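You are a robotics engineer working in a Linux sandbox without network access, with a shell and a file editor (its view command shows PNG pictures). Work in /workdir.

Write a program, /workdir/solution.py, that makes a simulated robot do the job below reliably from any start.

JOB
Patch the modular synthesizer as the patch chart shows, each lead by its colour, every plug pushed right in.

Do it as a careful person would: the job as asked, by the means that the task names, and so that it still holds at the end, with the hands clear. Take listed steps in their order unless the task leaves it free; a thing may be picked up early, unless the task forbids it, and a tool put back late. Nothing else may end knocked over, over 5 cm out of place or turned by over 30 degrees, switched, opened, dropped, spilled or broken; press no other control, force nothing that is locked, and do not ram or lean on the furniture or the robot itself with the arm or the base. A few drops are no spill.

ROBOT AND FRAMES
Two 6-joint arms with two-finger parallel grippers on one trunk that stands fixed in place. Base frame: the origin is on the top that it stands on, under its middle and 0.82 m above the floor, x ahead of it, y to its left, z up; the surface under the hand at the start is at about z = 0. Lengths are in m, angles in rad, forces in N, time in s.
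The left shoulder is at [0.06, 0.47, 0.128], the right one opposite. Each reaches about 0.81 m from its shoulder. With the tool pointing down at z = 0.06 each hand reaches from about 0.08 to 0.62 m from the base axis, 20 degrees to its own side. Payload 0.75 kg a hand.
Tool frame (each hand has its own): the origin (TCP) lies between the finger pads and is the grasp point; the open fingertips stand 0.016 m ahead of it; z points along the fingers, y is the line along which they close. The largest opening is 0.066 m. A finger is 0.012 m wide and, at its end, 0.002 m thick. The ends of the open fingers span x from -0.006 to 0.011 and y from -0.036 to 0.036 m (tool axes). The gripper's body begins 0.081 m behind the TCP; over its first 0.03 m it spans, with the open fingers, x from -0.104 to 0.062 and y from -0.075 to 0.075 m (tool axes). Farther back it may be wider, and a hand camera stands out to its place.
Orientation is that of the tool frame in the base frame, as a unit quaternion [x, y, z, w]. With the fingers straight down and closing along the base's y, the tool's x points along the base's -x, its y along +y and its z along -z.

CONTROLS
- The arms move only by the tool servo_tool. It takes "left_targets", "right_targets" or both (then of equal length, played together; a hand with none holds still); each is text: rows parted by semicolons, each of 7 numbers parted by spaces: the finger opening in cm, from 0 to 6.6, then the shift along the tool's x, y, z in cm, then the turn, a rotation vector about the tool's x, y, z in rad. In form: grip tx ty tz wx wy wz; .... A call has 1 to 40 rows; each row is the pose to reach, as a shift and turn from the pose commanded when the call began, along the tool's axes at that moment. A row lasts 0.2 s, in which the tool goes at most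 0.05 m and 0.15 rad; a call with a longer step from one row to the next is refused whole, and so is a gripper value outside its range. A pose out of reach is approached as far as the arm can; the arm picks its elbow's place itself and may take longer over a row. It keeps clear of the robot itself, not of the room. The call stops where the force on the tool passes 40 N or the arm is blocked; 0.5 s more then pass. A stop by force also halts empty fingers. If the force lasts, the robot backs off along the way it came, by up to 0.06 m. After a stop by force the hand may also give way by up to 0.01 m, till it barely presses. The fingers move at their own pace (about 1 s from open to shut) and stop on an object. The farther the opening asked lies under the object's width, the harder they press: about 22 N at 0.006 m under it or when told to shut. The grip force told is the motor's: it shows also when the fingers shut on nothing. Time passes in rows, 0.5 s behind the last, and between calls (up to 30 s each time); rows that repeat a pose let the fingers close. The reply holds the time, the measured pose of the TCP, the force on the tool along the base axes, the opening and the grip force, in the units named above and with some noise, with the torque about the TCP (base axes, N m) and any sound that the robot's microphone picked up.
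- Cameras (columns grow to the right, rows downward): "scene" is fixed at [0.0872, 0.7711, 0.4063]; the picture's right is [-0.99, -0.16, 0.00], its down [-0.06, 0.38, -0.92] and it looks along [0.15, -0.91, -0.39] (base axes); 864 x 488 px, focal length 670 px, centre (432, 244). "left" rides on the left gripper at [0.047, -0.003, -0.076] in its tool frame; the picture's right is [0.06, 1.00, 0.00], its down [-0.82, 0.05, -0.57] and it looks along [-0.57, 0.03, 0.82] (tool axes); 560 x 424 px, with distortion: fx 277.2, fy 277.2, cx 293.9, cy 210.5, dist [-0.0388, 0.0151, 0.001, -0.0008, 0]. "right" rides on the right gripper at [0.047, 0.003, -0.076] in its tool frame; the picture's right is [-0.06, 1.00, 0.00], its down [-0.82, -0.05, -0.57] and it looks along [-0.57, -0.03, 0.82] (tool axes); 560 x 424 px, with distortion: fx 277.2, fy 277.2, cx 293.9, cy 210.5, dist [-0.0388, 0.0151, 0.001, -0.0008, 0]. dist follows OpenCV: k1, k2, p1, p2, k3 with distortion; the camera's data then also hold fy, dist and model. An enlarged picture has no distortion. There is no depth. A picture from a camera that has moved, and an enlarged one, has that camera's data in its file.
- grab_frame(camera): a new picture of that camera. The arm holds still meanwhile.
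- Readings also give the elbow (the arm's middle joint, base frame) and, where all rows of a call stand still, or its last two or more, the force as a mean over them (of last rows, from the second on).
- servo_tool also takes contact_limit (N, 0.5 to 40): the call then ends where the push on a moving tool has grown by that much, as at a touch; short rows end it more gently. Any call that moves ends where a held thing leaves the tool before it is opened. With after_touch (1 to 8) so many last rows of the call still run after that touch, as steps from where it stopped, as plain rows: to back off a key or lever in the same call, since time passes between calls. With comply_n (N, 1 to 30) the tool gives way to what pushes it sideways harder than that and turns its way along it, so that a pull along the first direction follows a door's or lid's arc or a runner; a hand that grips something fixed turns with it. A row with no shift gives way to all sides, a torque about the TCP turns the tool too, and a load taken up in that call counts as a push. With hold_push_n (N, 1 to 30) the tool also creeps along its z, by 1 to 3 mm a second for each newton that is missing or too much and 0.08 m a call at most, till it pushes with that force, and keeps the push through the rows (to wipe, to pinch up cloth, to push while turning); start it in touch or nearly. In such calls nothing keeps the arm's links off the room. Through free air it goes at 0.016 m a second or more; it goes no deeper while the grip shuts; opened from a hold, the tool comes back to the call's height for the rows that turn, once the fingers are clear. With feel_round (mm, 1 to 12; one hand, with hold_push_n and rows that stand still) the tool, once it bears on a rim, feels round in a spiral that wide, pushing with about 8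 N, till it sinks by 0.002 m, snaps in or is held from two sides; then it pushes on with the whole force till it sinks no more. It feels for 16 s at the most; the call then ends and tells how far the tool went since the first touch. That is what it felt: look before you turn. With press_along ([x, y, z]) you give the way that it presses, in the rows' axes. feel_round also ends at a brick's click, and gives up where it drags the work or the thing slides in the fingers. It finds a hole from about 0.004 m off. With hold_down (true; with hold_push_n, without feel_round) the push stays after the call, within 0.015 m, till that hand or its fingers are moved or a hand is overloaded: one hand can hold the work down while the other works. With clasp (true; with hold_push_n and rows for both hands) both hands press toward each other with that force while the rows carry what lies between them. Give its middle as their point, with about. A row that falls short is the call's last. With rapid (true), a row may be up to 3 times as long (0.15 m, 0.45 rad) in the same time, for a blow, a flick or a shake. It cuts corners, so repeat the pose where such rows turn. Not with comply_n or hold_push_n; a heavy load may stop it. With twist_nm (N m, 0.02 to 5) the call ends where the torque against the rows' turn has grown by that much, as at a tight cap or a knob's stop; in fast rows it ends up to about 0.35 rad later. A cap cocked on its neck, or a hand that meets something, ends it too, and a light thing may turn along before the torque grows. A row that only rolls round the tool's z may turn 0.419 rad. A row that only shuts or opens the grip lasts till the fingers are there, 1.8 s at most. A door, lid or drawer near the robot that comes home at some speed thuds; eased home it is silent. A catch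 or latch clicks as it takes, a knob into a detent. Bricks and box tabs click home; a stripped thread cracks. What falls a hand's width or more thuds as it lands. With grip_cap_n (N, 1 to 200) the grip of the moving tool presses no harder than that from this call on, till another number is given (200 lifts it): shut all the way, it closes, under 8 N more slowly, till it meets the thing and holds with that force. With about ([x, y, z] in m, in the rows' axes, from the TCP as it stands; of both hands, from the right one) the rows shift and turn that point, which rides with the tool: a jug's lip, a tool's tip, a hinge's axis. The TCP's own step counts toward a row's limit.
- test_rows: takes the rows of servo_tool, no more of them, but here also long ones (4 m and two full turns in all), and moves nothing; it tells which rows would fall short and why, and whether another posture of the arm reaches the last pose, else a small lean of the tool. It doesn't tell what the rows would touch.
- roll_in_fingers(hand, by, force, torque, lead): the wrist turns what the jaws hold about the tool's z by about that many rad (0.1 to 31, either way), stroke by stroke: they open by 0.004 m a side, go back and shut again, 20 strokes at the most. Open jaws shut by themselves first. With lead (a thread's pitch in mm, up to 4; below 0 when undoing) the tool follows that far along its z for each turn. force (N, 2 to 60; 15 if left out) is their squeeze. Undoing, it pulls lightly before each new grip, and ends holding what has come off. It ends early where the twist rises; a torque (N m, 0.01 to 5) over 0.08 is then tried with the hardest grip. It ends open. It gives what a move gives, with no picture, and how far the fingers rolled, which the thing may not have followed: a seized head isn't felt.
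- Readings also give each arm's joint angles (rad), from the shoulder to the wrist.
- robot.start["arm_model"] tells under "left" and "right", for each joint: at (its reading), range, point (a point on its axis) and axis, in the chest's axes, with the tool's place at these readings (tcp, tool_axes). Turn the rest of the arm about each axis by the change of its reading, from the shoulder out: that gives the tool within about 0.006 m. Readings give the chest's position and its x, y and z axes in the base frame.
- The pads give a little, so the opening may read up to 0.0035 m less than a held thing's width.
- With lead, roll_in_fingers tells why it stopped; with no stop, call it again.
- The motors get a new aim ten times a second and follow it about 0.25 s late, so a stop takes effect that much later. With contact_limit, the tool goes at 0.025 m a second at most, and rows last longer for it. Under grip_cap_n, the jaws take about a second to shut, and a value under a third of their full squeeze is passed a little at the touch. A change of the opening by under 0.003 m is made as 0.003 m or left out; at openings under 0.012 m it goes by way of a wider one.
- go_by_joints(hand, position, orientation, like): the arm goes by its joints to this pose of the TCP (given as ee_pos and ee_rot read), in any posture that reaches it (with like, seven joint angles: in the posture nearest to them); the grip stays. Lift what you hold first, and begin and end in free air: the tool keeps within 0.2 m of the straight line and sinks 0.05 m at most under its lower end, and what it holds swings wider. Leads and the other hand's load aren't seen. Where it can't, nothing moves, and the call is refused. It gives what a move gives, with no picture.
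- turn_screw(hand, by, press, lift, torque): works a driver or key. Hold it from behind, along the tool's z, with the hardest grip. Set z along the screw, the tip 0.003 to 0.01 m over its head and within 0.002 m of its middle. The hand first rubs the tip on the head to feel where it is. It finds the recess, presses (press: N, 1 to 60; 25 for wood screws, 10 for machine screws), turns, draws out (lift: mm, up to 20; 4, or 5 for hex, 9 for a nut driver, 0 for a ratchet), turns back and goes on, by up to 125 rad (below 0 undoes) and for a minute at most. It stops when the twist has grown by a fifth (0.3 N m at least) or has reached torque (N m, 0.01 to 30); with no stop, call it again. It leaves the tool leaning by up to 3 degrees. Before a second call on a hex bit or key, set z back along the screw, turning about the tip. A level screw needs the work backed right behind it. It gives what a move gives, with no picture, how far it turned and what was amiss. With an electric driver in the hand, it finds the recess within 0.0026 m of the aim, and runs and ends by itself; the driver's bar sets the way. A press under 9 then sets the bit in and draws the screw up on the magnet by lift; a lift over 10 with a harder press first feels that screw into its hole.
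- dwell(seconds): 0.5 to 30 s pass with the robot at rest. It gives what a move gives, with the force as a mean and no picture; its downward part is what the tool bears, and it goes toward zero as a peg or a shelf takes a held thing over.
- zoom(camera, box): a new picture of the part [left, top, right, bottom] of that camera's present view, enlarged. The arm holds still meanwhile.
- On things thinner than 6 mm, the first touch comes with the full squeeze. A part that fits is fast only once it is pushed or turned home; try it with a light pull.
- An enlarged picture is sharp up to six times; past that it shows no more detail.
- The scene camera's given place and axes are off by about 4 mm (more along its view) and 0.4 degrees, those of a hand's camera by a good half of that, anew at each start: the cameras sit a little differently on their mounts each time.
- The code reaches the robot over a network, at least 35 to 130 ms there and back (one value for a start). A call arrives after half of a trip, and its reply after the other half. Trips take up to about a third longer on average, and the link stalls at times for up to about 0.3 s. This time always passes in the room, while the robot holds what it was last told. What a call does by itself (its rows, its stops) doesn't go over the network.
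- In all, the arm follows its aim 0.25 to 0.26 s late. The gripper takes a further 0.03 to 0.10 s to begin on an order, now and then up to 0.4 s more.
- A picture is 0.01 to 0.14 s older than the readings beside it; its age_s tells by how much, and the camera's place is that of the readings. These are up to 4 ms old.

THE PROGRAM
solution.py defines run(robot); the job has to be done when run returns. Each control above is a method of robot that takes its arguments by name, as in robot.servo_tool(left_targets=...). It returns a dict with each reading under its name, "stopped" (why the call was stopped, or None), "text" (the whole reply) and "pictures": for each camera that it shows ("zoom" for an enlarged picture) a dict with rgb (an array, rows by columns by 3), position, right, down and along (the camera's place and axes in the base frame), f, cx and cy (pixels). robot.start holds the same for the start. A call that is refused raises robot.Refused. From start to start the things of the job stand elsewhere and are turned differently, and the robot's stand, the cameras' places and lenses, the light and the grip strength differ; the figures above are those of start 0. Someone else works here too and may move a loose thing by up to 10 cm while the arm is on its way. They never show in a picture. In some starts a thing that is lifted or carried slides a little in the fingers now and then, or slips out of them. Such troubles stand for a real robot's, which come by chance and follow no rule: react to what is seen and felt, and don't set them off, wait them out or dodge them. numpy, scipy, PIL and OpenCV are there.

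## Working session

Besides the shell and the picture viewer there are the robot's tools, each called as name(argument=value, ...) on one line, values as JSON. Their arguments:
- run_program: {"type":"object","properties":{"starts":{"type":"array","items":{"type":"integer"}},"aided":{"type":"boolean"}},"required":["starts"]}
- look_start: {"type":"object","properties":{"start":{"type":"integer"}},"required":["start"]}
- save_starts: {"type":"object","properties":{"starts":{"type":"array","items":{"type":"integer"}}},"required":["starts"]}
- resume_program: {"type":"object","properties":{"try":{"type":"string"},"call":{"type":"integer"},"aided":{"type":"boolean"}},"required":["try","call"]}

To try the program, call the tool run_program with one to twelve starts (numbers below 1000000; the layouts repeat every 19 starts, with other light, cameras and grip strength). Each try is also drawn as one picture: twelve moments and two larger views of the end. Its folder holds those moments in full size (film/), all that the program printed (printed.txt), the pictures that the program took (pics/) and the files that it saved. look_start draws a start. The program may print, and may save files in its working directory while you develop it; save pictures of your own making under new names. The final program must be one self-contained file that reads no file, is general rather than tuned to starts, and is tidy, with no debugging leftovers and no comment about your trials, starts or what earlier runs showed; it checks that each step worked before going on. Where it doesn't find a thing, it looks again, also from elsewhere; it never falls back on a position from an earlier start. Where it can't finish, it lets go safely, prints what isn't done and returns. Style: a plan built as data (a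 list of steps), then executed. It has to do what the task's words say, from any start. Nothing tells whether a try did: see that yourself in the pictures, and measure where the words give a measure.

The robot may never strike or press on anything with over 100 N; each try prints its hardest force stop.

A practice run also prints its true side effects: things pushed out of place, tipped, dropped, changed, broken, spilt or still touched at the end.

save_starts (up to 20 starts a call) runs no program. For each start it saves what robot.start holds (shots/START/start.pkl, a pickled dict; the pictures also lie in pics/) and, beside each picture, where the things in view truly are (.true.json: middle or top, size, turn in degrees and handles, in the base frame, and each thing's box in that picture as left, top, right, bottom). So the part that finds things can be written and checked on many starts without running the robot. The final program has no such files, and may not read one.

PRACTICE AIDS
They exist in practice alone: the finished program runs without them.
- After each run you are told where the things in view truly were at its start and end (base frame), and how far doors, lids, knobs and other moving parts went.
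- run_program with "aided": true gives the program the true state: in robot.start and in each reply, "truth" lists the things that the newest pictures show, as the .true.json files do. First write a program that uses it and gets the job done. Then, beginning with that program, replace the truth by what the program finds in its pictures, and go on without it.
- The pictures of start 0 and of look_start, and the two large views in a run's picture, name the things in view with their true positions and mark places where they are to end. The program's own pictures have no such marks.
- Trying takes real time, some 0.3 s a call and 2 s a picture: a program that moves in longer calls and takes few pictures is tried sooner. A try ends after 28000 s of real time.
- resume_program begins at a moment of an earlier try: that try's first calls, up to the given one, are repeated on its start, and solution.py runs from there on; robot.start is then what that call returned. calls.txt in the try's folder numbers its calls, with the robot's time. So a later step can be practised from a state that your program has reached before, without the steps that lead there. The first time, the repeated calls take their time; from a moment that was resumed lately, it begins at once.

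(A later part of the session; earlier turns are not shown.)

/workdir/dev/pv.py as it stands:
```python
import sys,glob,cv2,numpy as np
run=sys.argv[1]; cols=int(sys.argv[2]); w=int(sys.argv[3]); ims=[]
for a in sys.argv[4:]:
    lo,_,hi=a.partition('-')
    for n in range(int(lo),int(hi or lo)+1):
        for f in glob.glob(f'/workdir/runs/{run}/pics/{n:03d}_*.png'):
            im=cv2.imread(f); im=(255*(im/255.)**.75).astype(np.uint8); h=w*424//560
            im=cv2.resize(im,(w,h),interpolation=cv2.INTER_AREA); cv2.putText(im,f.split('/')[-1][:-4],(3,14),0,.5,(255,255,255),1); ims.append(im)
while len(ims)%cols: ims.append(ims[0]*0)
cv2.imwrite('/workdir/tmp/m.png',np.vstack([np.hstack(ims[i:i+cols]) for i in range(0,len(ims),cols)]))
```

View /workdir/tmp/m.png

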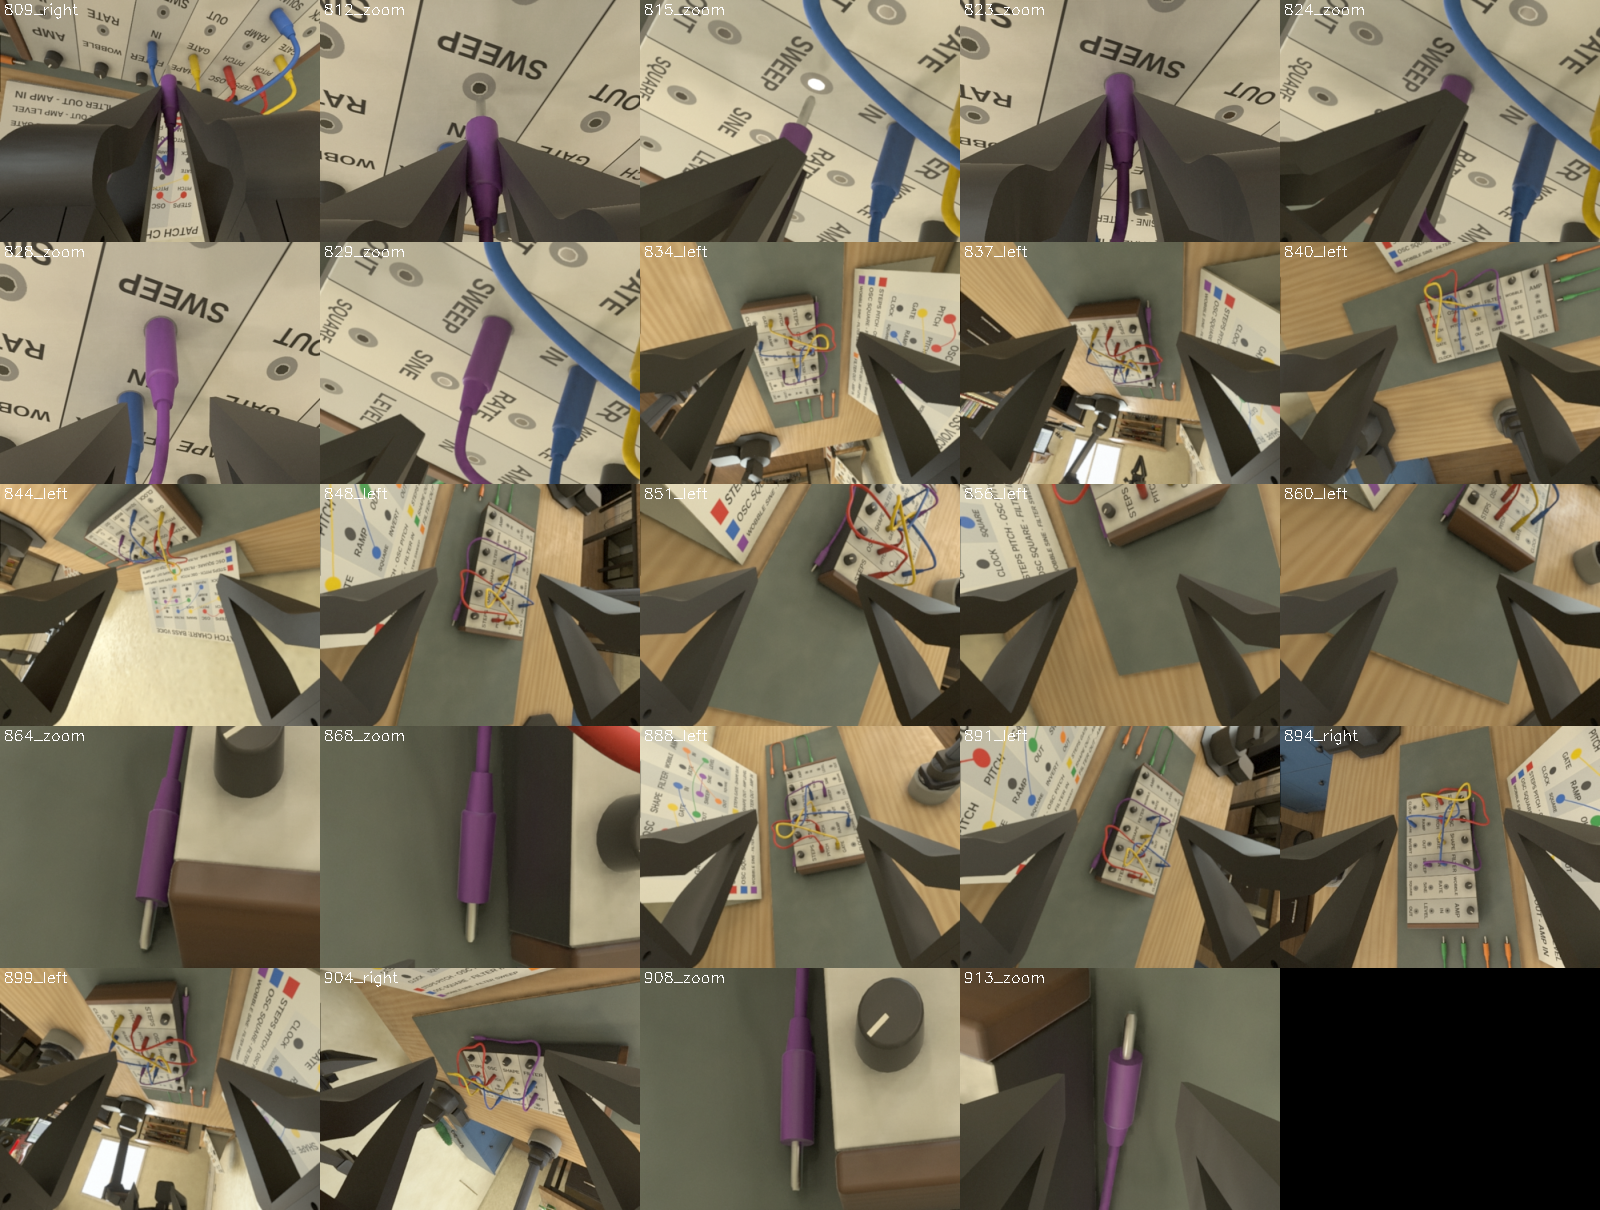

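```bash
cd /workdir; cat src/f_room.py
```

```text
# ---------------------------------------------------------------- holds

# A hold is a plug's pose in the tool frame.  The plug lies across the middle of the pads.
PAD, FINGERTIP = np.array([0.0033, 0.0, 0.0115]), np.array([0.0037, 0.0, 0.016])
ON_PIN, ON_BARREL, ON_REAR = -0.0085, 0.013, 0.018
UPRIGHT = 0.44
AJAR, WIDE = 0.024, 0.066
Grasp = collections.namedtuple("Grasp", "cost hand plug hold pose opening")


def hold_at(slant, behind):
    """The plug slanted from the fingers' way towards the camera, gripped so far behind its shoulder."""
    axis = spin(Y, slant) @ UP
    return PAD + axis * np.asarray(behind)[..., None], axis


def slant_and_behind(hold):
    return np.arctan2(hold[1][0], hold[1][2]), (hold[0] - PAD) @ hold[1]


def is_upright(hold):
    """Whether a plug held so can be pushed home."""
    slant, behind = slant_and_behind(hold)
    return 0.15 < slant < 0.88 and 0.0075 < behind < 0.022


def next_holds(hold):
    """The holds in which the other hand may take a plug, with their costs."""
    if slant_and_behind(hold)[1] < 0.0:
        return [(hold_at(UPRIGHT, ON_BARREL), 0.0), (hold_at(0.6, ON_BARREL), 0.8), (hold_at(UPRIGHT, ON_REAR), 0.8)]
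    return [(hold_at(slant, ON_PIN), cost) for slant, cost in ((np.pi / 2, 0.3), (-np.pi / 2, 0.0), (-2.1, 0.1))]


def frame_of(axis, aside):
    y = unit(aside - dot(aside, axis)[..., None] * axis)
    return np.stack([np.cross(y, axis), y, axis], -1)


def grasp_pose(plug, hold, roll):
    """The tool's pose that holds a plug so; at rolls of 0 and pi the fingers close level."""
    rot = frame_of(plug[1], np.cross(UP, plug[1]) + 1e-6 * Y) @ spin(UP, roll) @ undo(frame_of(hold[1], Y))
    return plug[0] - apply(rot, hold[0]), rot


def aim(plug, hold, rot, slack=0.0):
    """The pose nearest to the axes `rot` that holds a plug so, to within an angle of `slack`."""
    for _ in range(2):
        error = np.cross(rot @ hold[1], plug[1])
        rot = turn(unit(error) * beyond(norm(error), slack)) @ rot
    behind = slant_and_behind(hold)[1]
    return plug[0] - plug[1] * behind - rot @ (hold[0] - hold[1] * behind), rot


def backed(pose, way):
    return pose[0] - way * pose[1][..., 2], pose[1]


def raised(pose, heights):
    return pose[0] + np.asarray(heights)[..., None] * UP, pose[1]


def along_plug(plug, backs=(0.001, 0.006, 0.012, 0.018, 0.023, 0.03)):
    return plug[0] - np.array(backs)[:, None] * plug[1]


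# ---------------------------------------------------------------- planning

def cheapest(costs, extra, tries=150):
    """The index with the least cost plus extra cost, and that sum.

    The extra cost is slow to reckon; `extra` is told the bound from which on it no longer matters.
    """
    best, least = None, np.inf
    for i in np.argsort(np.nan_to_num(costs, nan=np.inf))[:tries]:
        if not costs[i] < least:
            break
        total = costs[i] + extra(i, least - costs[i])
        if total < least:
            best, least = i, total
    return best, least


def unless(condition):
    return np.where(condition, 0.0, np.inf)


def strain(hand, q):
    """The cost of a posture: near to the arm's limits, twisted, far from the present one, or like one that failed."""
    room = hand.chain.room(q)
    return (unless(room > 0.08) + 3 * beyond(0.35, room) + 0.5 * beyond(np.abs(q[..., 3]), 1.5)
            + 0.06 * np.abs(q - hand.joints()).sum(-1) + sum(3 * beyond(0.5, norm(q - other)) for other in hand.balked))


def hand_gap(hand, q, opening, other):
    """How far a hand stays from the other one, given as its posture and opening."""
    pose, other_pose = hand.chain.true_pose(q), hand.other.chain.true_pose(other[0])
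    arm, other_arm = hand.chain.forearm(q), hand.other.chain.forearm(other[0])
    return np.min([gripper(opening).gap(pose, gripper(other[1]), other_pose),
                   gripper(opening).distance(into(pose, other_arm)).min(-1) - 0.045,
                   gripper(other[1]).distance(into(other_pose, arm)).min(-1) - 0.045,
                   norm(arm[..., None, :] - other_arm).min((-1, -2)) - 0.09], 0)


def brush(pose, opening, cords, margin):
    """How near a hand comes to cords: 0 beyond the margin, 1 at a finger's touch, 3 where it may hook one."""
    points = into(pose, cords)
    nearness = beyond(1.0, gripper(opening).distance(points) / margin) ** 2
    return np.max(nearness * np.where(points[..., 2] < -0.06, 3.0, 1.0), axis=-1, initial=0.0)


def nuisance(points, places):
    """How far points of cords reach into the room that a hand needs to set plugs at these places."""
    needed = np.interp(points[..., 2], (0.09, 0.125, 0.16), (0.028, 0.05, 0.1))
    return np.maximum(beyond(needed, norm(points[..., None, :2] - places[:, :2]).min(-1)),
                      beyond(points[..., 2], 0.125))


def looking(along=-UP, unlike=(), apart=0.5, steepest=1.0):
    """The cost of lines of sight that are to run about `along`, and `apart` from those in the list `unlike`."""
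    return lambda sights: 2 * (1 - sights @ along) + 40 * beyond(-sights[:, 2], steepest) + sum(
        5 * beyond(apart, np.arccos(np.minimum(np.abs(sights @ sight), 1))) for sight in unlike)


class Room:
    """What the hands keep clear of: the mat, boxes, balls (place and radius), cords and the robot itself.

    `far_end` is the other plug of the lead in hand, and `tethered` tells whether that is in a jack.
    """

    def __init__(self, shoulders):
        self.rng = np.random.default_rng(0)
        self.robot = np.array([[0, 0, z, 0.07] for z in np.arange(0, 0.6, 0.04)]
                              + [[x, y, z, 0.093] for x, y, _ in shoulders for z in (0, 0.04, 0.08, 0.12)])
        self.boxes, self.balls = Body([box((0.1, 0.6), (-0.3, 0.2), (0, 0.07))]), self.robot
        self.cords, self.far_end, self.tethered = np.zeros((0, 3)), None, False

    def furnish(self, panel, chart=None, jacks=(), cords=()):
        """Set up the synthesizer, the chart's corners, plugs in these jacks, and cords."""
        case = panel.world(box(HALF_CASE[0] * np.array([-1, 1]), HALF_CASE[1] * np.array([-1, 1]), (-PANEL_Z, 0)))
        self.boxes = Body([case] + ([] if chart is None else [chart]))
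        plugs = [np.r_[panel.jack(jack) + z * UP, 0.0055] for jack in jacks for z in np.arange(0.004, 0.04, 0.007)]
        self.balls = np.vstack([self.robot, np.c_[case, np.zeros(8)],
                                np.c_[panel.world(KNOBS), np.full(6, 0.009)], *plugs])
        self.cords = np.vstack([np.zeros((0, 3)), *cords])

    def cords_for(self, hand):
        """The cords at rest, and that of a plug in the other hand."""
        other = hand.other
        if other.hold is None:
            return self.cords
        return np.vstack([self.cords, arch(to_world(other.pose(), other.hold), self.far_end)[6:]])

    def stretch(self, plug):
        """How far a plug has drawn its cord out from a jack; it is taut at about 0.24."""
        return self.tethered * norm(top_of(plug, 0.03) - top_of(self.far_end, 0.03))

    def free_space(self, points):
        """How far points are from the boxes and balls."""
        return np.minimum(self.boxes.distance(points),
                          (norm(points[..., None, :] - self.balls[:, :3]) - self.balls[:, 3]).min(-1))

    def gap(self, hand, q, opening, floor=MAT_Z):
        """How far a hand stays from everything hard."""
        pose, body = hand.chain.true_pose(q), gripper(opening)
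        points = out_of(pose, body.points)
        return np.min([points[..., 2].min(-1) - floor, self.boxes.distance(points).min(-1),
                       self.boxes.distance(hand.chain.forearm(q)).min(-1) - 0.045,
                       body.distance(into(pose, hand.chain.upper_arm(q))).min(-1) - 0.05,
                       (body.distance(into(pose, self.balls[:, :3])) - self.balls[:, 3]).min(-1)], 0)

    def hidden(self, view, points, cords):
        """The share of some points that a view doesn't show."""
        rays = unit(view.place - points)
        seen = in_sight(view, points) & ~self.boxes.blocks(points + 0.004 * rays, view.place)
        balls = np.vstack([self.balls, np.c_[cords, np.full(len(cords), 0.003)]])
        ahead = balls[:, :3] @ rays.T - dot(points, rays)
        passes = cdist(balls[:, :3], points, "sqeuclidean") - ahead ** 2 < (balls[:, 3:] + 0.002) ** 2
        passes &= (ahead > 0.0) & (ahead < norm(view.place - points)) & (cdist(balls[:, :2], points[:, :2]) > 0.008)
        return 1 - np.mean(seen & ~passes.any(0))

    def paths(self, hand, goal):
        """Paths of postures to `goal`: direct, straight up and down at the ends, and by ways round."""
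        chain, start, rng = hand.chain, hand.joints(), self.rng

        def shaft(q):
            postures = chain.true_joints(*raised(chain.true_pose(q), np.arange(0.03, 0.4, 0.03)))
            return postures[np.cumprod(chain.room(postures) > 0.02) > 0], chain.true_pose(q)[0][2]

        def way(first, vias, last):
            return [*up[:int(beyond(first, start_z) / 0.03)], *vias, *down[:int(beyond(last, goal_z) / 0.03)][::-1]]

        (up, start_z), (down, goal_z), (middle, rot) = shaft(start), shaft(goal), chain.true_pose((start + goal) / 2)
        vias = chain.true_joints(middle + rng.normal([0, 0.1 * chain.shoulder[1], 0.05], 0.07, (60, 3)), rot)
        options = [way(z, [], z) for z in np.arange(0.06, 0.37, 0.03)]
        options += [way(rng.uniform(0.1, 0.35), [via] * int(chain.room(via) > 0.02), rng.uniform(0.1, 0.35))
                    for via in vias]
        return [np.vstack([np.linspace(a, b, int(np.abs((b - a) * [2, 2, 2, 1, 1, 0.9]).max() / 0.12) + 2)[1:]
                           for a, b in zip([start] + vias, vias + [goal])]) for vias in options]

    def route(self, hand, goal):
        """A clear path of postures to `goal`; None if none is found."""
        chain, start, other = hand.chain, hand.joints(), (hand.other.joints(), hand.other.opening())
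        opening, ends = max(hand.opening(), round(hand.grip, 3)), chain.true_pose(np.array([start, goal]))
        paths, cords = self.paths(hand, goal), self.cords_for(hand)
        high = 0.24 if len(cords) and hand.hold is None else 0.16

        def gaps(q):
            return np.minimum(self.gap(hand, q, opening), hand_gap(hand, q, opening, other))

        def stretch(pose):
            return 0.0 if hand.hold is None else self.stretch(to_world(pose, hand.hold)).max()

        def extra(i, bound):
            p, rot = pose = chain.true_pose(paths[i])
            steps = np.diff(np.vstack([ends[0][0], p]), axis=0)
            aside = norm(steps[:, :2]) + 0.07 * norm(np.diff(np.vstack([ends[1][:1], rot]), axis=0).reshape(-1, 9))
            cost = (150 * brush(pose, opening, cords, 0.03) @ (aside + 0.15 * np.abs(steps[:, 2]))
                    + 100 * aside @ beyond(high, p[:, 2]) + 100 * beyond(stretch(pose), 0.19))
            if cost > bound or stretch(pose) > max(0.225, stretch(ends) + 0.004):
                return np.inf
            gap = gaps(paths[i])
            wanted = np.minimum(0.035 if hand.hold else 0.02, np.minimum(
                at_start + 0.2 * norm(p - ends[0][0]), at_goal + 0.2 * norm(p - ends[0][1]))) - 0.003
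            return cost + 300 * beyond(wanted, gap).sum() + unless(np.all(gap > np.minimum(0.3 * wanted, wanted)))

        at_start, at_goal = gaps(np.array([start, goal]))
        best = cheapest(np.array([0.02 * len(path) for path in paths]), extra)[0] if at_goal >= 0 else None
        return None if best is None else paths[best]

    def viewpoint(self, hand, points, distances, wish, other=None):
        """A posture from which a hand sees some points, and its cost; `wish` gives that of the lines of sight.

        `other` gives the postures that the other hand will take meanwhile, and its opening.
        """
        n, rng, cords = 6000, self.rng, self.cords_for(hand)
        rot = tool_axes(rng.uniform(-np.pi, np.pi, n), rng.uniform(-1.1, 1.1, n), rng.uniform(-0.7, 0.7, n))
        sights = apply(rot, unit(rng.uniform([-0.7, -0.05, 1], [-0.1, 0.05, 1], (n, 3))))
        ranges = rng.uniform(*distances, n)
        p = points.mean(0) - sights * ranges[:, None] - rot @ hand.mount[0]
        q = hand.chain.true_joints(p, rot)
        costs = strain(hand, q) + wish(sights) + 4 * (ranges - distances[0])
        busy = hand.other.hold is not None
        postures, width = other or (np.array([hand.other.joints() if busy else hand.other.parked]),
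                                    hand.other.opening())

        def extra(i, bound):
            near = brush(raised((p[i], rot[i]), (0.0, 0.04)), WIDE, cords, 0.05).max()
            cost = 8 * near + 8 * self.hidden(hand.imagine(q[i], WIDE, (postures[0], width)), points, cords)
            return cost + unless(cost < bound and near < 0.8 and self.gap(hand, q[i], WIDE) > 0.03
                                 and hand_gap(hand.other, postures, width, (q[i], WIDE)).min() > 0.03)

        best, cost = cheapest(costs, extra, 400)
        return (None, np.inf) if best is None else (q[best], cost)

    def plan_setting(self, hand, hold, place, toward):
        """The pose at which a hand has a plug home at `place`, with its cord going off `toward` a point.

        A hand that leans towards its own shoulder pushes askew, which may jam the pin.
        """
        p, rot = grasp_pose((place, -UP), hold, np.arange(72) * np.pi / 36)
        q, above = hand.chain.true_joints(p, rot), hand.chain.true_joints(p + 0.07 * UP, rot)
        out = hand.chain.true_joints(*backed((p, rot), 0.05))
        leans, inward = unit(rot[:, :2, 0]), unit((hand.chain.shoulder - place)[:2])
        costs = (np.max([strain(hand, posture) for posture in (q, above, out)], 0)
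                 + 0.4 * leans @ unit((toward - place)[:2]) + 0.4 + 1.0 * (leans @ inward > 0.8))

        def extra(i, _):
            gap = self.gap(hand, np.array([q[i], out[i], (q[i] + above[i]) / 2]), 0.019).min()
            view = hand.imagine(hand.chain.true_joints(p[i] + 0.02 * UP, rot[i]), 0.009, (hand.other.parked, WIDE))
            hidden = self.hidden(view, along_plug((place, -UP), np.linspace(0, 0.035, 8)), self.cords)
            near = brush(raised((p[i], rot[i]), np.arange(0, 0.13, 0.02)), 0.012, self.cords, 0.015).sum()
            return unless(gap > 0.0005) + 150 * beyond(0.006, gap) + 0.35 * near + 2 * hidden

        best, cost = cheapest(costs, extra)
        return (None, np.inf) if best is None else ((p[best], rot[best]), cost)

    def reaching_in(self, pose, opening, cords):
        """What it costs in cords touched to come down, go in along the fingers and shut them."""
        way = np.vstack([backed(pose, np.array([[0.0], [0.02]]))[0],
                         raised(backed(pose, 0.04), np.arange(0, 0.1, 0.03))[0]])
        return 0.5 * brush((way, pose[1]), opening, cords, 0.012).sum() + 2 * brush(pose, 0.004, cords, 0.004)

    def plan_grasp(self, hand, plug, setting_costs):
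        """How a hand best takes a loose plug, given what it costs each hand to set it; None if it can't.

        A plug taken by its pin is set by the other hand, and one taken by its barrel by the same.
        """
        holds = [(slant, behind) for slant in np.r_[UPRIGHT, 0.62, np.radians(np.r_[-90:-44:15, 60:91:15])]
                 for behind in (ON_BARREL, ON_REAR)]
        holds += [(np.radians(slant), ON_PIN) for slant in (-135, -120, -105, -90, -75, 90, 105)]
        slant, behind, roll, shallow, narrow = np.array([(*hold, *rest) for hold in holds for rest in itertools.product(
            np.arange(24) * np.pi / 12, (0.0, 0.002), (0, 1))]).T
        opening = np.where(narrow, np.where(behind == ON_PIN, 0.009, 0.015), AJAR)
        shoulder, axis = hold_at(slant, behind)
        shoulder = shoulder + shallow[:, None] * UP
        p, rot = grasp_pose(plug, (shoulder, axis), roll)
        q, before = hand.chain.true_joints(p, rot), hand.chain.true_joints(*backed((p, rot), 0.05))
        floor = min(MAT_Z, (plug[0] + PIN * plug[1])[2], middle_of(plug)[2] - 0.004)
        lowest = ((p + rot @ FINGERTIP)[:, 2] - np.abs(rot[:, 2, 0]) * 0.005
                  - np.abs(rot[:, 2, 1]) * (opening / 2 + 0.001))
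        upright = np.abs(slant - 0.5) < 0.2
        later = np.where(behind == ON_PIN, setting_costs[hand.other.name] + 0.8 + 2.5 * len(hand.balked),
                         setting_costs[hand.name] + 1.3 * ~upright)
        costs = (np.maximum(strain(hand, q), strain(hand, before)) + later + 0.3 * (behind == ON_REAR)
                 + unless(rot[:, 2, 2] < -0.3) + 1.5 * (1 + rot[:, 2, 2]) + 2 * np.abs(rot[:, 2, 1])
                 + np.abs(np.cos(slant)) * ~upright
                 + unless(lowest > floor - 0.0035) + 400 * beyond(floor - 0.001, lowest) + 250 * shallow + 0.6 * narrow)
        cords = self.cords[norm(self.cords - top_of(plug, 0.005)) > 0.022]

        def extra(i, _):
            gap = self.gap(hand, np.array([q[i], (q[i] + before[i]) / 2, before[i]]), opening[i], floor - 0.007).min()
            if gap < -0.0025:
                return np.inf
            return 600 * beyond(0.003, gap) + self.reaching_in((p[i], rot[i]), opening[i], cords)

        i, cost = cheapest(costs, extra, 1200)
        if i is None:
            return None
        lift = beyond(floor - 0.0005, lowest[i])
        return Grasp(cost, hand, plug, (shoulder[i] - lift * UP @ rot[i] * [1, 0, 1], axis[i]),
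                     raised((p[i], rot[i]), lift), opening[i])

    def meetings(self, giver):
        """The ways in which the other hand can take the plug: hold, pose in the giver's frame, cost."""
        taker, ways, rest = giver.other, [], (np.zeros(3), np.eye(3))
        body, points = gripper(AJAR), along_plug(giver.hold)
        for hold, cost in next_holds(giver.hold):
            p, rot = grasp_pose(giver.hold, hold, np.arange(24) * np.pi / 12)
            gaps = np.min([body.gap(backed((p, rot), a), body, backed(rest, b))
                           for a, b in ((0, 0), (0.025, 0), (0, 0.025))], 0)
            for i in np.flatnonzero(gaps > 0.0015):
                before = backed((p[i], rot[i]), 0.03)
                views = [copy.copy(hand.lens) for hand in (giver, taker)]
                for view, hand, pose in zip(views, (giver, taker), (rest, before)):
                    view.place, view.axes = hand.camera_at(*pose)
                    view.hands = [(rest, giver.opening()), (before, AJAR)]
                seen = min(np.mean(in_sight(view, outline(giver.hold, view.place)[0])) for view in views)
                alike = abs(np.prod([unit(points.mean(0) - view.place) for view in views], 0).sum())
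                ways.append((hold, (p[i], rot[i]), cost + 250 * beyond(0.006, gaps[i]) + 4 * beyond(0.6, seen)
                             + 5 * beyond(alike, 0.75)))
        return ways

    def plan_meeting(self, giver, target):
        """Where the hands meet on the way to `target`: the giver's posture, and the taker's pose and hold."""
        taker, ways, n, rng = giver.other, self.meetings(giver), 400000, self.rng
        if not ways:
            return None
        way, far = rng.integers(len(ways), size=n), top_of(self.far_end, 0.03)
        rot = Rotation.from_quat(rng.normal(size=(n, 4))).as_matrix()
        taker_rot = rot @ np.array([pose[1] for _, pose, _ in ways])[way]
        keep = np.maximum(rot[:, 2, 2], taker_rot[:, 2, 2]) < 0.05
        way, rot, taker_rot = way[keep], rot[keep], taker_rot[keep]
        p = rng.uniform([0.15, far[1] - 0.2, 0.12], [0.44, far[1] + 0.2, 0.3], (len(way), 3))
        taker_p = p + apply(rot, np.array([pose[0] for _, pose, _ in ways])[way])
        q, taking = giver.chain.true_joints(p, rot), taker.chain.true_joints(taker_p, taker_rot)
        plug = to_world((p, rot), giver.hold)
        costs = (np.array([cost for _, _, cost in ways])[way] + strain(giver, q) + strain(taker, taking)
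                 + 0.06 * np.abs(q - giver.joints()).sum(1) + 0.7 * (2 + rot[:, 2, 2] + taker_rot[:, 2, 2])
                 + 0.4 * (1 + dot(unit(far - top_of(plug, 0.03)), plug[1])) + 2 * norm(p - target)
                 + 3 * norm(p - giver.pose()[0])
                 + 20 * beyond(norm(top_of(plug, 0.03) - far), 0.17) + unless(self.stretch(plug) < 0.2))
        if is_upright(ways[0][0]):
            costs += 0.6 * (1 - dot(taker_rot[:, :, 0], unit(UP - plug[1] * plug[1][:, 2:])))
        for axes, place in ((rot, p), (taker_rot, taker_p)):
            for part in (PAD, [0, 0.07, -0.085], [0, -0.07, -0.085], [-0.11, 0, -0.11]) if len(self.cords) else ():
                costs += 40 * beyond(0.04, cKDTree(self.cords).query(place + axes @ part, distance_upper_bound=0.04)[0])

        def extra(i, _):
            giving, coming = (backed(pose, np.array([[0.0], [0.06]]))
                              for pose in ((p[i], rot[i]), (taker_p[i], taker_rot[i])))
            after, before = giver.chain.true_joints(*giving), taker.chain.true_joints(*coming)
            if min(giver.chain.room(after).min(), taker.chain.room(before).min()) < 0.05:
                return np.inf
            if min(self.gap(giver, after, AJAR).min(), self.gap(taker, before, AJAR).min()) < 0.03:
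                return np.inf
            own = arch((plug[0][i], plug[1][i]), self.far_end)[6:]
            return unless(hand_gap(giver, q[i], AJAR, (taking[i], AJAR)) > 0.0) + sum(
                5 * brush(poses, AJAR, self.cords, 0.045).max() + 0.4 * brush(poses, AJAR, own, 0.015).max()
                for poses in (giving, coming))

        i, _ = cheapest(costs, extra, 400)
        return None if i is None else (q[i], (taker_p[i], taker_rot[i]), ways[way[i]][0])

    def plan_laying(self, hand):
        """A posture near by at which the plug in a hand is just over a free spot; None if there is none."""
        n, rng = 6000, self.rng
        rot = tool_axes(rng.uniform(-np.pi, np.pi, n), rng.uniform(-0.9, 0.9, n))
        p = self.far_end[0] * [1, 1, 0] + rng.uniform([-0.2, -0.25, 0.02], [0.2, 0.25, 0.09], (n, 3))
        plug, q = to_world((p, rot), hand.hold), hand.chain.true_joints(p, rot)
        costs = (strain(hand, q) + unless(np.minimum(plug[0] + PIN * plug[1], top_of(plug))[:, 2] > MAT_Z + 0.005)
                 + 20 * middle_of(plug)[:, 2] + 3 * norm(p - hand.pose()[0]) + unless(self.stretch(plug) < 0.21)
                 + 60 * beyond(0.05, self.free_space(p)) + 30 * beyond(0.06, norm(p - self.far_end[0])))

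        def extra(i, _):
            clear = self.gap(hand, q[i], AJAR, -0.02) > 0.015 and self.gap(hand, q[i], AJAR) > 0.002
            return self.reaching_in((p[i], rot[i]), AJAR, self.cords) if clear else np.inf

        i, _ = cheapest(costs, extra, 600)
        return None if i is None else q[i]

    def plan_pull(self, hand, cord, pulls):
        """How a hand best takes a cord and carries it: its cost, the tool's axes and the TCP's path.

        Each of `pulls` is the index of a point of the cord, the path for that point, and a cost.
        """
        grip, others = PAD - 0.004 * UP, self.cords[norm(self.cords[:, None] - cord).min(1) > 1e-6]
        pull, slant, roll = np.array(list(itertools.product(
            range(len(pulls)), np.radians([-130, -110, -90, -70, -50, 50, 70, 90, 110, 130]),
            np.arange(24) * np.pi / 12))).T
        index, paths, costs = (np.array(column)[pull.astype(int)] for column in zip(*pulls))
        _, rot = grasp_pose((cord[index], unit(cord[index + 1] - cord[index - 1])), (grip, spin(Y, slant) @ UP), roll)
        paths = paths - (rot @ grip)[:, None]
        costs = costs + 2 * (1 + rot[:, 2, 2]) + 0.7 * np.abs(np.cos(slant)) + np.max([
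            strain(hand, hand.chain.true_joints(p, rot))
            for p in (backed((paths[:, 0], rot), 0.05)[0], paths[:, 0], paths[:, len(paths[0]) // 2], paths[:, -1])], 0)

        def extra(i, _):
            postures = hand.chain.true_joints(paths[i], rot[i])
            if hand.chain.room(postures).min() < 0.05 or self.gap(hand, postures, AJAR).min() < 0.002:
                return np.inf
            rest = np.vstack([others, cord[np.abs(np.arange(len(cord)) - index[i]) > 4]])
            return (self.reaching_in((paths[i, 0], rot[i]), AJAR, rest)
                    + 0.2 * brush((paths[i], rot[i]), 0.004, others, 0.012).sum())

        i, cost = cheapest(costs, extra, 300)
        return (np.inf, None, None) if i is None else (cost, rot[i], paths[i])

    def plan_parting(self, hand, pose, anchor):
        """The postures by which open fingers rise from a cord.

        The cord springs after them, so they go towards its anchor and turn to point at it: a loop then slips off.
        """
        (p, rot), rises, ways = pose, np.linspace(0.01, 0.13, 13), []
        lean = 0.55 * (anchor - p) * [1, 1, 0] / max(norm((anchor - p)[:2]), 0.11)
        twist = turn_of(aim((p, unit(0.7 * lean - UP)), (PAD, UP), rot)[1] @ rot.T)
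        for share in (1.0, 0.5, 0.0):
            turns = spin(unit(twist), share * norm(twist) * np.interp(rises, (0.02, 0.08), (0, 1)))
            q = hand.chain.true_joints(p + rot @ PAD + rises[:, None] * (UP + lean) - turns @ rot @ PAD, turns @ rot)
            clear = hand.chain.room(q) > 0.0
            clear[clear] = self.gap(hand, q[clear], AJAR) > 0.0
            ways.append(q[np.cumprod(clear) > 0])
        return max(ways, key=len)


def swing(point, target, tops, reaches):
    """A path for a point of a cord: on an arc round the tops of its plugs, and within reach of them."""
    s, middle = np.linspace(0, 1, 13)[:, None], np.mean(tops, 0)
    a, b = point - middle, target - middle
    ways = unit((1 - s) * unit(a) + s * unit(b) + np.sin(np.pi * s) * (0.1 + 0.4 * norm(unit(a) - unit(b))) * UP)
    path = middle + ways * ((1 - s) * norm(a) + s * norm(b))
    for top, reach in list(zip(tops, reaches)) * 3:
        path -= unit(path - top) * beyond(norm(path - top), max(reach, norm(point - top)))[:, None]
    return path
```

```bash
cd /workdir; python3 dev/pv.py 045_start59 5 320 940-1130
```

```text
(no output)
```

View /workdir/tmp/m.png

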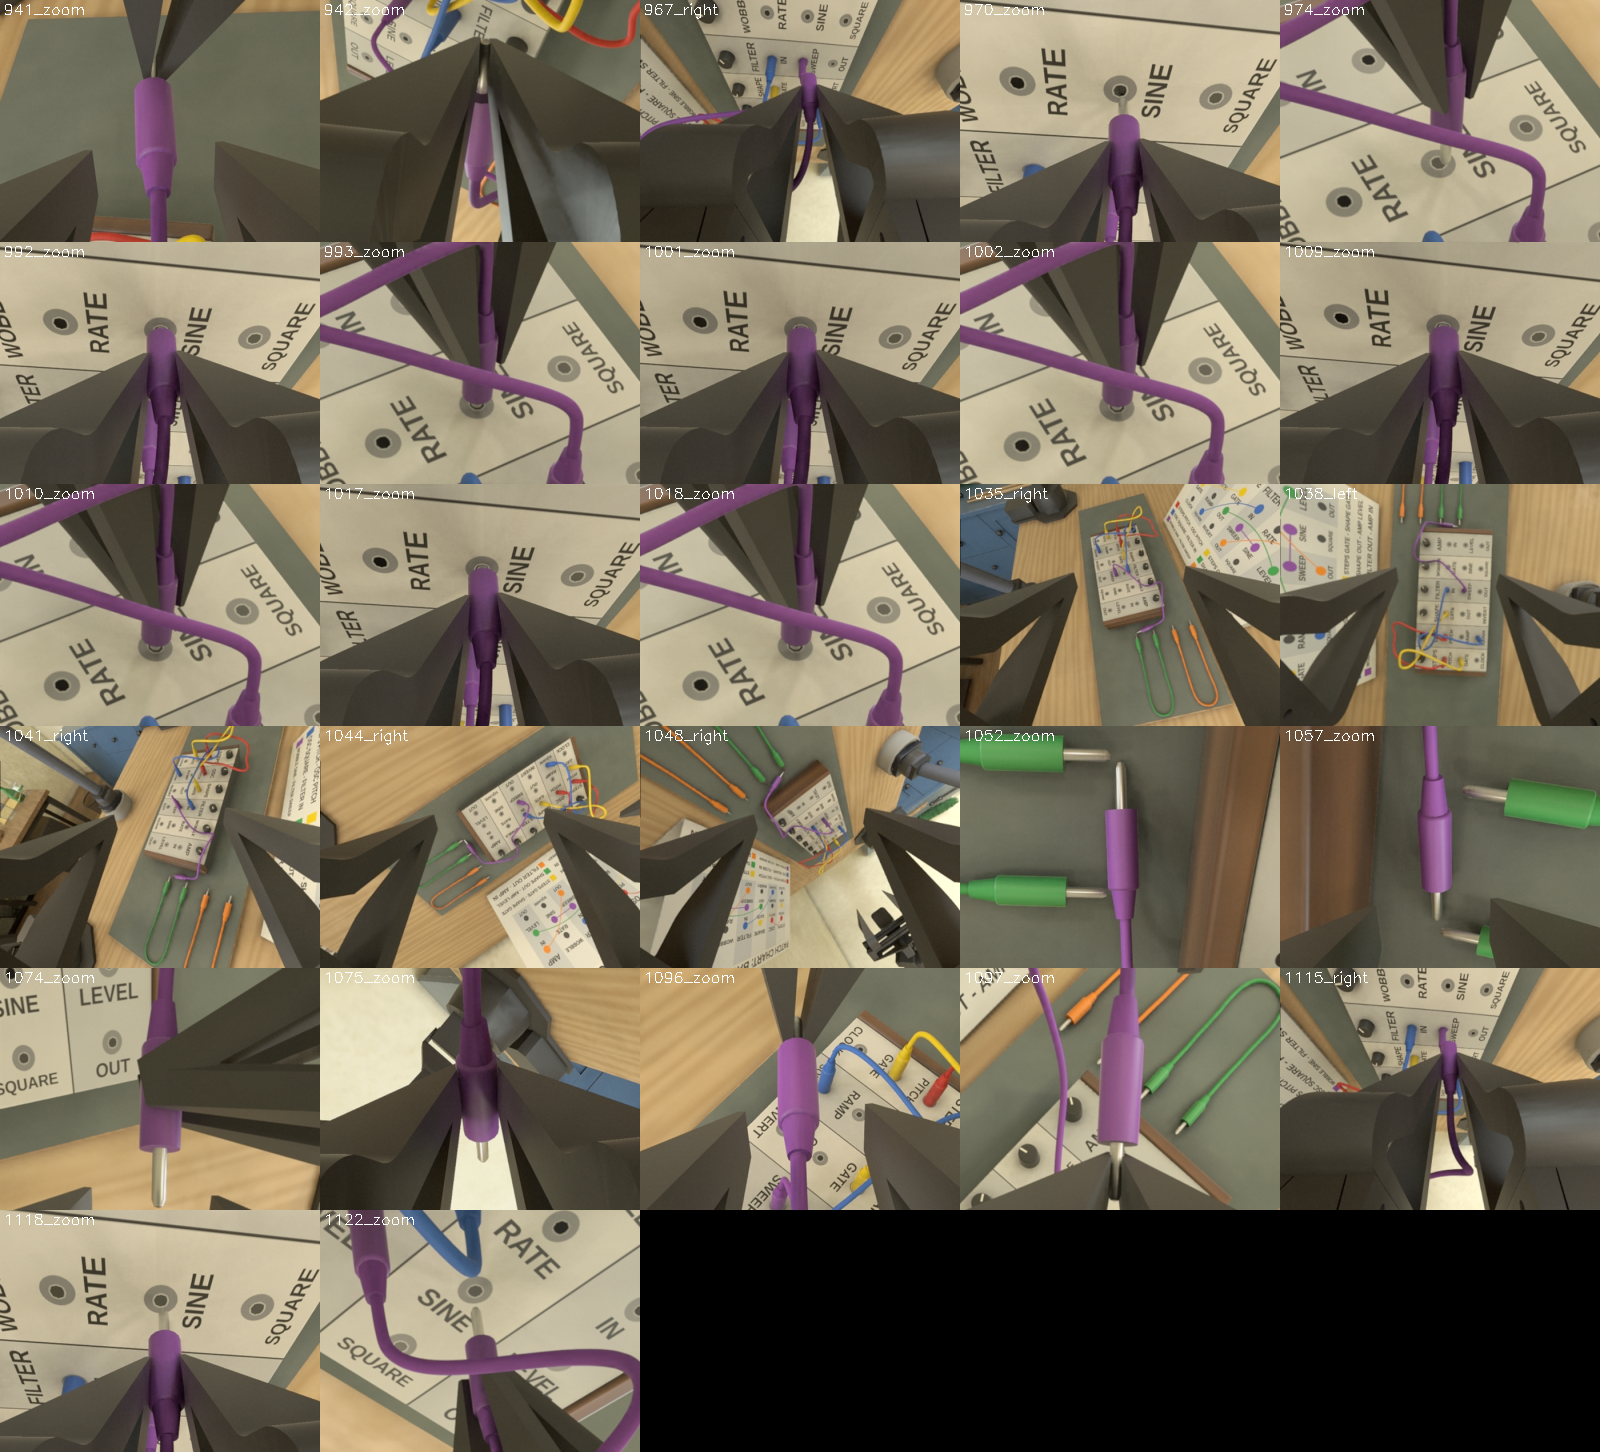

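```bash
cd /workdir; cat dev/build.sh dev/wrap.py dev/ed.py; grep -n "examine\|again\b" src/g_job.py
```

```text
#!/bin/bash
# usage: build.sh STEPS [RESUME] 
cd /workdir; (cat src/*.py dev/wrap.py; echo "STEPS=${1:-99}; RESUME='${2}'; SCENE=${SCENE:-1}") > solution.py; python3 -c "import ast;ast.parse(open('solution.py').read())"


import pickle, sys, time, os, traceback
np.set_printoptions(precision=3, suppress=True, linewidth=200)
_log=None; _n=[0,0]; _job=[None]; _print=say
def log(*w):
    global _log
    if _log is None: _log=open('log.txt','w')
    j=_job[0]; print((' '.join(map(str,(f"[{_n[0]} {j.link.state['t']:.0f}s]" if j else '',*w)))).replace('np.float64','').replace('array','').replace('np.','').replace('([','[').replace('])',']').replace('  ',' ').replace(' ,',',').replace(', ',','),file=_log,flush=True)
def say(*w):
    log('SAY',*w); _print(*w)
def dump(name,view,png=False):
    d={k:v for k,v in view.__dict__.items() if k not in('hand','chroma','light','tint','ground','free')}; d['handname']=view.hand.name if hasattr(view,'hand') else 'scene'
    d['rgb']=cv2.imencode('.jpg',view.rgb[:,:,::-1],[cv2.IMWRITE_JPEG_QUALITY,97,cv2.IMWRITE_JPEG_SAMPLING_FACTOR,0x111111])[1]
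    pickle.dump(d,open(name+'.pkl','wb'))
def mm(x): return np.round(np.asarray(x)*1000,1)
def desc(h): return f"{mm(h[0])}{np.round(np.degrees([np.arctan2(h[1][0],h[1][2]),h[1][1]]))}"
_call=Link.call
def call(self,control,**a):
    r=_call(self,control,**a); _n[0]+=1
    ex=[l for l in r['text'].split('\n') if not l.startswith(('t:','left_','right_','chest','left joints','right joints'))]
    if r.get('stopped') or (control=='servo_tool' and any(k in r['text'] for k in('out of reach','thud','click','sound'))): log('REPLY',r.get('stopped'),ex)
    return r
Link.call=call
_look=Hand.look
def look(self,*a):
    v=_look(self,*a); _n[1]+=1; v.n=_n[1]; dump(f'v{v.n:03d}',v); return v
Hand.look=look
def scene(job,tag):
    if not SCENE: return
    sc=View(job.scene0); u=np.clip(sc.project(job.panel.centre+[0,0,.05]),[230,130],[864-230,488-130])
    v=job.link.call('zoom',camera='scene',box=[int(x) for x in (u[0]-230,u[1]-130,u[0]+230,u[1]+130)])['pictures']['zoom']
    cv2.imwrite(f's{_n[0]:04d}_{tag}.jpg',v['rgb'][:,:,::-1])
def _mark(views,colour,fit,guess):
    for v in views: v.fit=fit; v.colour=colour; v.guess=guess; dump(f'v{v.n:03d}',v)
_measure=measure_plug
def measure_plug(views,colour,guess):
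    p=_measure(views,colour,guess)
    q=None if p is None else fit_plug(views,colour,p,(.001,.001,.02),.001)[1][0]
    log('  measure',[v.n for v in views],None if p is None else (mm(p[0]),np.round(p[1],2),'d',mm(p[0]-guess[0]),np.round(q,2)))
    _mark(views,colour,p or guess,guess); return p
_mpin=measure_pin
def measure_pin(views,colour,guess):
    p,s=_mpin(views,colour,guess); q=fit_plug(views,colour,p,(.001,.001,.02),.001,True)[1]
    log('  pin',[v.n for v in views],s,'dtip',mm(p[0]+PIN*p[1]-guess[0]-PIN*guess[1]),np.round(q[0],1),np.round(q[2],1),'shift',[None if v.shift is None else mm(v.shift[:2]) for v in views][:2])
    _mark(views,colour,p,guess); return p,s
_mseat=measure_seat
def measure_seat(views,colour,place):
    h=_mseat(views,colour,place); log('  seat',name_of(colour),[v.n for v in views],h and mm(h)); _mark(views,colour,(place+(h or 0)*UP,-UP),(place,-UP)); return h
_trace=trace_cord
def trace_cord(views,colour,*a,**k):
    c,s=_trace(views,colour,*a,**k); log('  trace',name_of(colour),[v.n for v in views],len(a),round(s,2),'zmax',mm(c[:,2].max()),'mid',mm(c[len(c)//2]).round())
    for v in views: v.cords=dict(getattr(v,'cords',{}),**{name_of(colour):c}); dump(f'v{v.n:03d}',v)
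    return c,s
_search=search_plugs
def search_plugs(views,colour,near,within,*a):
    r=_search(views,colour,near,within,*a); im=[likeness(v,colour) for v in views]
    log('  search',name_of(colour),[v.n for v in views],[(mm(p[0]).round().tolist(),np.round(p[1],1).tolist(),round(float(plug_scores(views,im,middle_of(p)[None],p[1][None])[0]),2)) for p in r]); return r
def traced(name,after=None,shot=False):
    f=getattr(Job,name)
    def g(self,*a,**k):
        if not after: log(name,*[getattr(x,'name',x) for x in a if isinstance(x,(Hand,Lead)) or (isinstance(x,tuple) and isinstance(x[0],int))])
        r=f(self,*a,**k)
        if after: log('  '+name,after(self,a,r))
        if shot: scene(self,name)
        return r
    setattr(Job,name,g)
for _m in('calibrate','read_chart','find_leads','survey','locate','press_again','lay_down','recover','plug_in','inspect','examine','pull_free','tidy','still_home'): traced(_m)
for _m in('pick_up','hand_over','set_plug'): traced(_m,shot=True)
traced('dress')
traced('close_on',lambda s,a,r:(a[0].name,desc(a[1]),'w',a[0].read('width'),'at',mm(a[0].pose()[0]),'z',np.round(a[0].pose()[1][:,2],2),'err',mm(a[0].pose()[0]-a[2][0])))
traced('sight_pin',lambda s,a,r:(a[0].name,desc(a[0].hold)))
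traced('pull_cord',lambda s,a,r:r is not None and mm(r),shot=True)
traced('draw_out',shot=True)
_sg=Hand.set_grip
def sg(self,o,**k):
    w0=(self.read('width'),self.read('grasp_force')); _sg(self,o,**k)
    if o<.01 and sys._getframe(1).f_code.co_name=='close_on': log('  grip force',self.read('grasp_force'))
    if o<.01 and sys._getframe(1).f_code.co_name=='pull_cord': log('  cord width',self.name,self.read('width'),self.read('grasp_force'),mm(self.pose()[0]),np.round(self.pose()[1][:,2],2))
    if o>.01 and sys._getframe(1).f_code.co_name=='pull_cord': log('  cord end',w0)
Hand.set_grip=sg
_route=Room.route
def route(self,hand,goal):
    p=_route(self,hand,goal)
    if p is None: log('  no route',hand.name)
    else:
        pose=hand.chain.true_pose(p); b=brush(pose,hand.opening(),self.cords_for(hand),0.03); st=0 if hand.hold is None else self.stretch(to_world(pose,hand.hold)).max()
        if b.max()>0.9 or st>.2: log('  route',hand.name,sys._getframe(2).f_code.co_name,len(p),'brush',[(i,round(x,1)) for i,x in enumerate(b) if x>.9][:8],'stretch',round(st,3))
    return p
Room.route=route
_sink=Hand.sink
def sink(self,depth,tip):
    f=lambda:(lambda a,b:mm(a+b@tip))(*self.pose()); a=f(); _sink(self,depth,tip); log('  sink',a,f())
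Hand.sink=sink
_pg=Room.plan_grasp
def pg(self,hand,plug,c):
    g=_pg(self,hand,plug,c); log('  grasp',hand.name,g and (round(g.cost,1),desc(g.hold),g.opening),{k:round(v,1) for k,v in c.items()}); return g
Room.plan_grasp=pg
traced('stray',lambda s,a,r:mm(r))
_miss=Hand.miss; _ms=[]
def miss(self,*a):
    m=_miss(self,*a); c=sys._getframe(1).f_code.co_name
    if c=='close_on' or (c=='settle' and sys._getframe(2).f_code.co_name=='close_on'):
        if not _ms or norm(_ms[-1]-m)>1e-6: _ms.append(m)
        if c=='close_on':
            if norm(m)>.0015: log('  miss',self.name,mm(m),self.read('contact_force'))
            _ms.clear()
    return m
Hand.miss=miss
_settle=Hand.settle
def settle(self,*a):
    r=_settle(self,*a); f=self.read('contact_force')
    if r or f[2]>17: log('  settle',self.name,r,f,mm(self.miss(a[0],a[1],a[3])))
    return r
Hand.settle=settle
traced('enter',lambda s,a,r:(r,mm(s.height(*a)),a[0].read('contact_force'),'x',np.round(a[2][:,0],2)))
traced('push',lambda s,a,r:(mm(s.height(*a[:3])),a[0].read('contact_force')))
traced('place_panel',lambda s,a,r:(r,mm(s.panel.stand)))
_say0=say
def say(*w):
    e=sys.exc_info()[1]
    if e is not None and not isinstance(e,Trouble): log(traceback.format_exc())
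    _say0(*w)
def save(job,k):
    link=job.link; robot=link.robot; link.robot=None; st=link.state; link.state={k:v for k,v in st.items() if k!='pictures'}
    pickle.dump(({k:v for k,v in job.__dict__.items() if k not in('hands','link','room','leads','panel')}|{'panel':job.panel.stand,'readings':link.state},
        [{k:v for k,v in h.__dict__.items() if k not in('link','other','chain','lens')}|{'errors':h.chain.errors} for h in job.hands],
        [l.__dict__ for l in job.leads],None,_n,None),open(f'state{k:02d}.pkl','wb'))
    link.robot=robot; link.state=st; log('STATE',k,'call',_n[0])
def load(robot,f):
    d,hs,ls,pl,n,_=pickle.load(open(f,'rb'))
    class R: pass
    r=R(); r.start=d['start0']; job=Job(r); job.link.robot=robot; job.link.state=robot.start; job.__dict__.update(d); job.panel=Panel(*job.panel)
    for h,x in zip(job.hands,hs): h.chain.errors=x.pop('errors'); h.__dict__.update(x)
    job.leads=[Lead(l['colour'],*l['jacks']) for l in ls]
    for a,l in zip(job.leads,ls): a.__dict__.update(l)
    if pl is not None: job.plugged=set(pl)
    _n[:]=n; job.refurnish(); return job
def steps(job,k):
    for _ in range(ROUNDS):
        if not job.undone(): break
        for step in job.patch_steps():
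            if step[0]=='plug_in':
                if k: save(job,k)
                if k>=STEPS: return
                k+=1
            execute(job,[step])
    execute(job,[('withdraw',)]); save(job,k+1); _print('undone',[(l.name,j) for l,j in job.undone()])
def run(robot):
    try:
        if RESUME:
            job=_job[0]=load(robot,RESUME); k=int(RESUME[-6:-4])
            if 'experiment' in globals(): return experiment(job)
        else:
            job=_job[0]=Job(robot); job.start0=robot.start; job.scene0=robot.start['pictures']['scene']; k=0
            assert all(any(execute(job,[(s,)]) for _ in range(ROUNDS)) for s in ("calibrate","read_chart","find_leads"))
            log('panel',job.panel.stand,'white',[h.white for h in job.hands],'chart',job.chart[[0,2,4,6]].tolist()); log([(l.name,np.round(abs(l.colour),2),l.place,len(l.loose)) for l in job.leads]); save(job,0)
        steps(job,k)
    except Exception:
        log(traceback.format_exc()); print(traceback.format_exc()[-600:])
A,B,C,D,E_,F,G=['/workdir/src/'+n for n in ('a_base.py','b_panel.py','c_solids.py','d_plug.py','e_chart.py','f_room.py','g_job.py')]
W='/workdir/dev/wrap.py'
def sub(f,a,b):
    s=open(f).read(); assert s.count(a)==1,(f,a,s.count(a)); open(f,'w').write(s.replace(a,b))
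def cut(f,a,b,new):
    """replace from the start of a up to the start of b"""
    s=open(f).read(); assert s.count(a)==1,(f,a,s.count(a)); i=s.index(a); j=s.index(b,i+1) if b else len(s); open(f,'w').write(s[:i]+new+s[j:])
22:            say(f"{trouble}; trying again")
263:    def examine(self, lead, jack):
514:        again = jack in self.plugged
535:        if not (again if height is None else height < HOME_WITHIN):
540:        """Take a plug out of its jack again and lay it down, so that a loop of its cord can spring open."""
546:    def press_again(self, lead, jack):
548:        plug, hold = self.examine(lead, jack), hold_at(UPRIGHT, ON_BARREL)
715:                    return self.press_again(lead, jack)
728:                say(f"{lead.name} lead, jack {jack}: {fault}; trying again")
739:            plug = self.examine(lead, jack)
```

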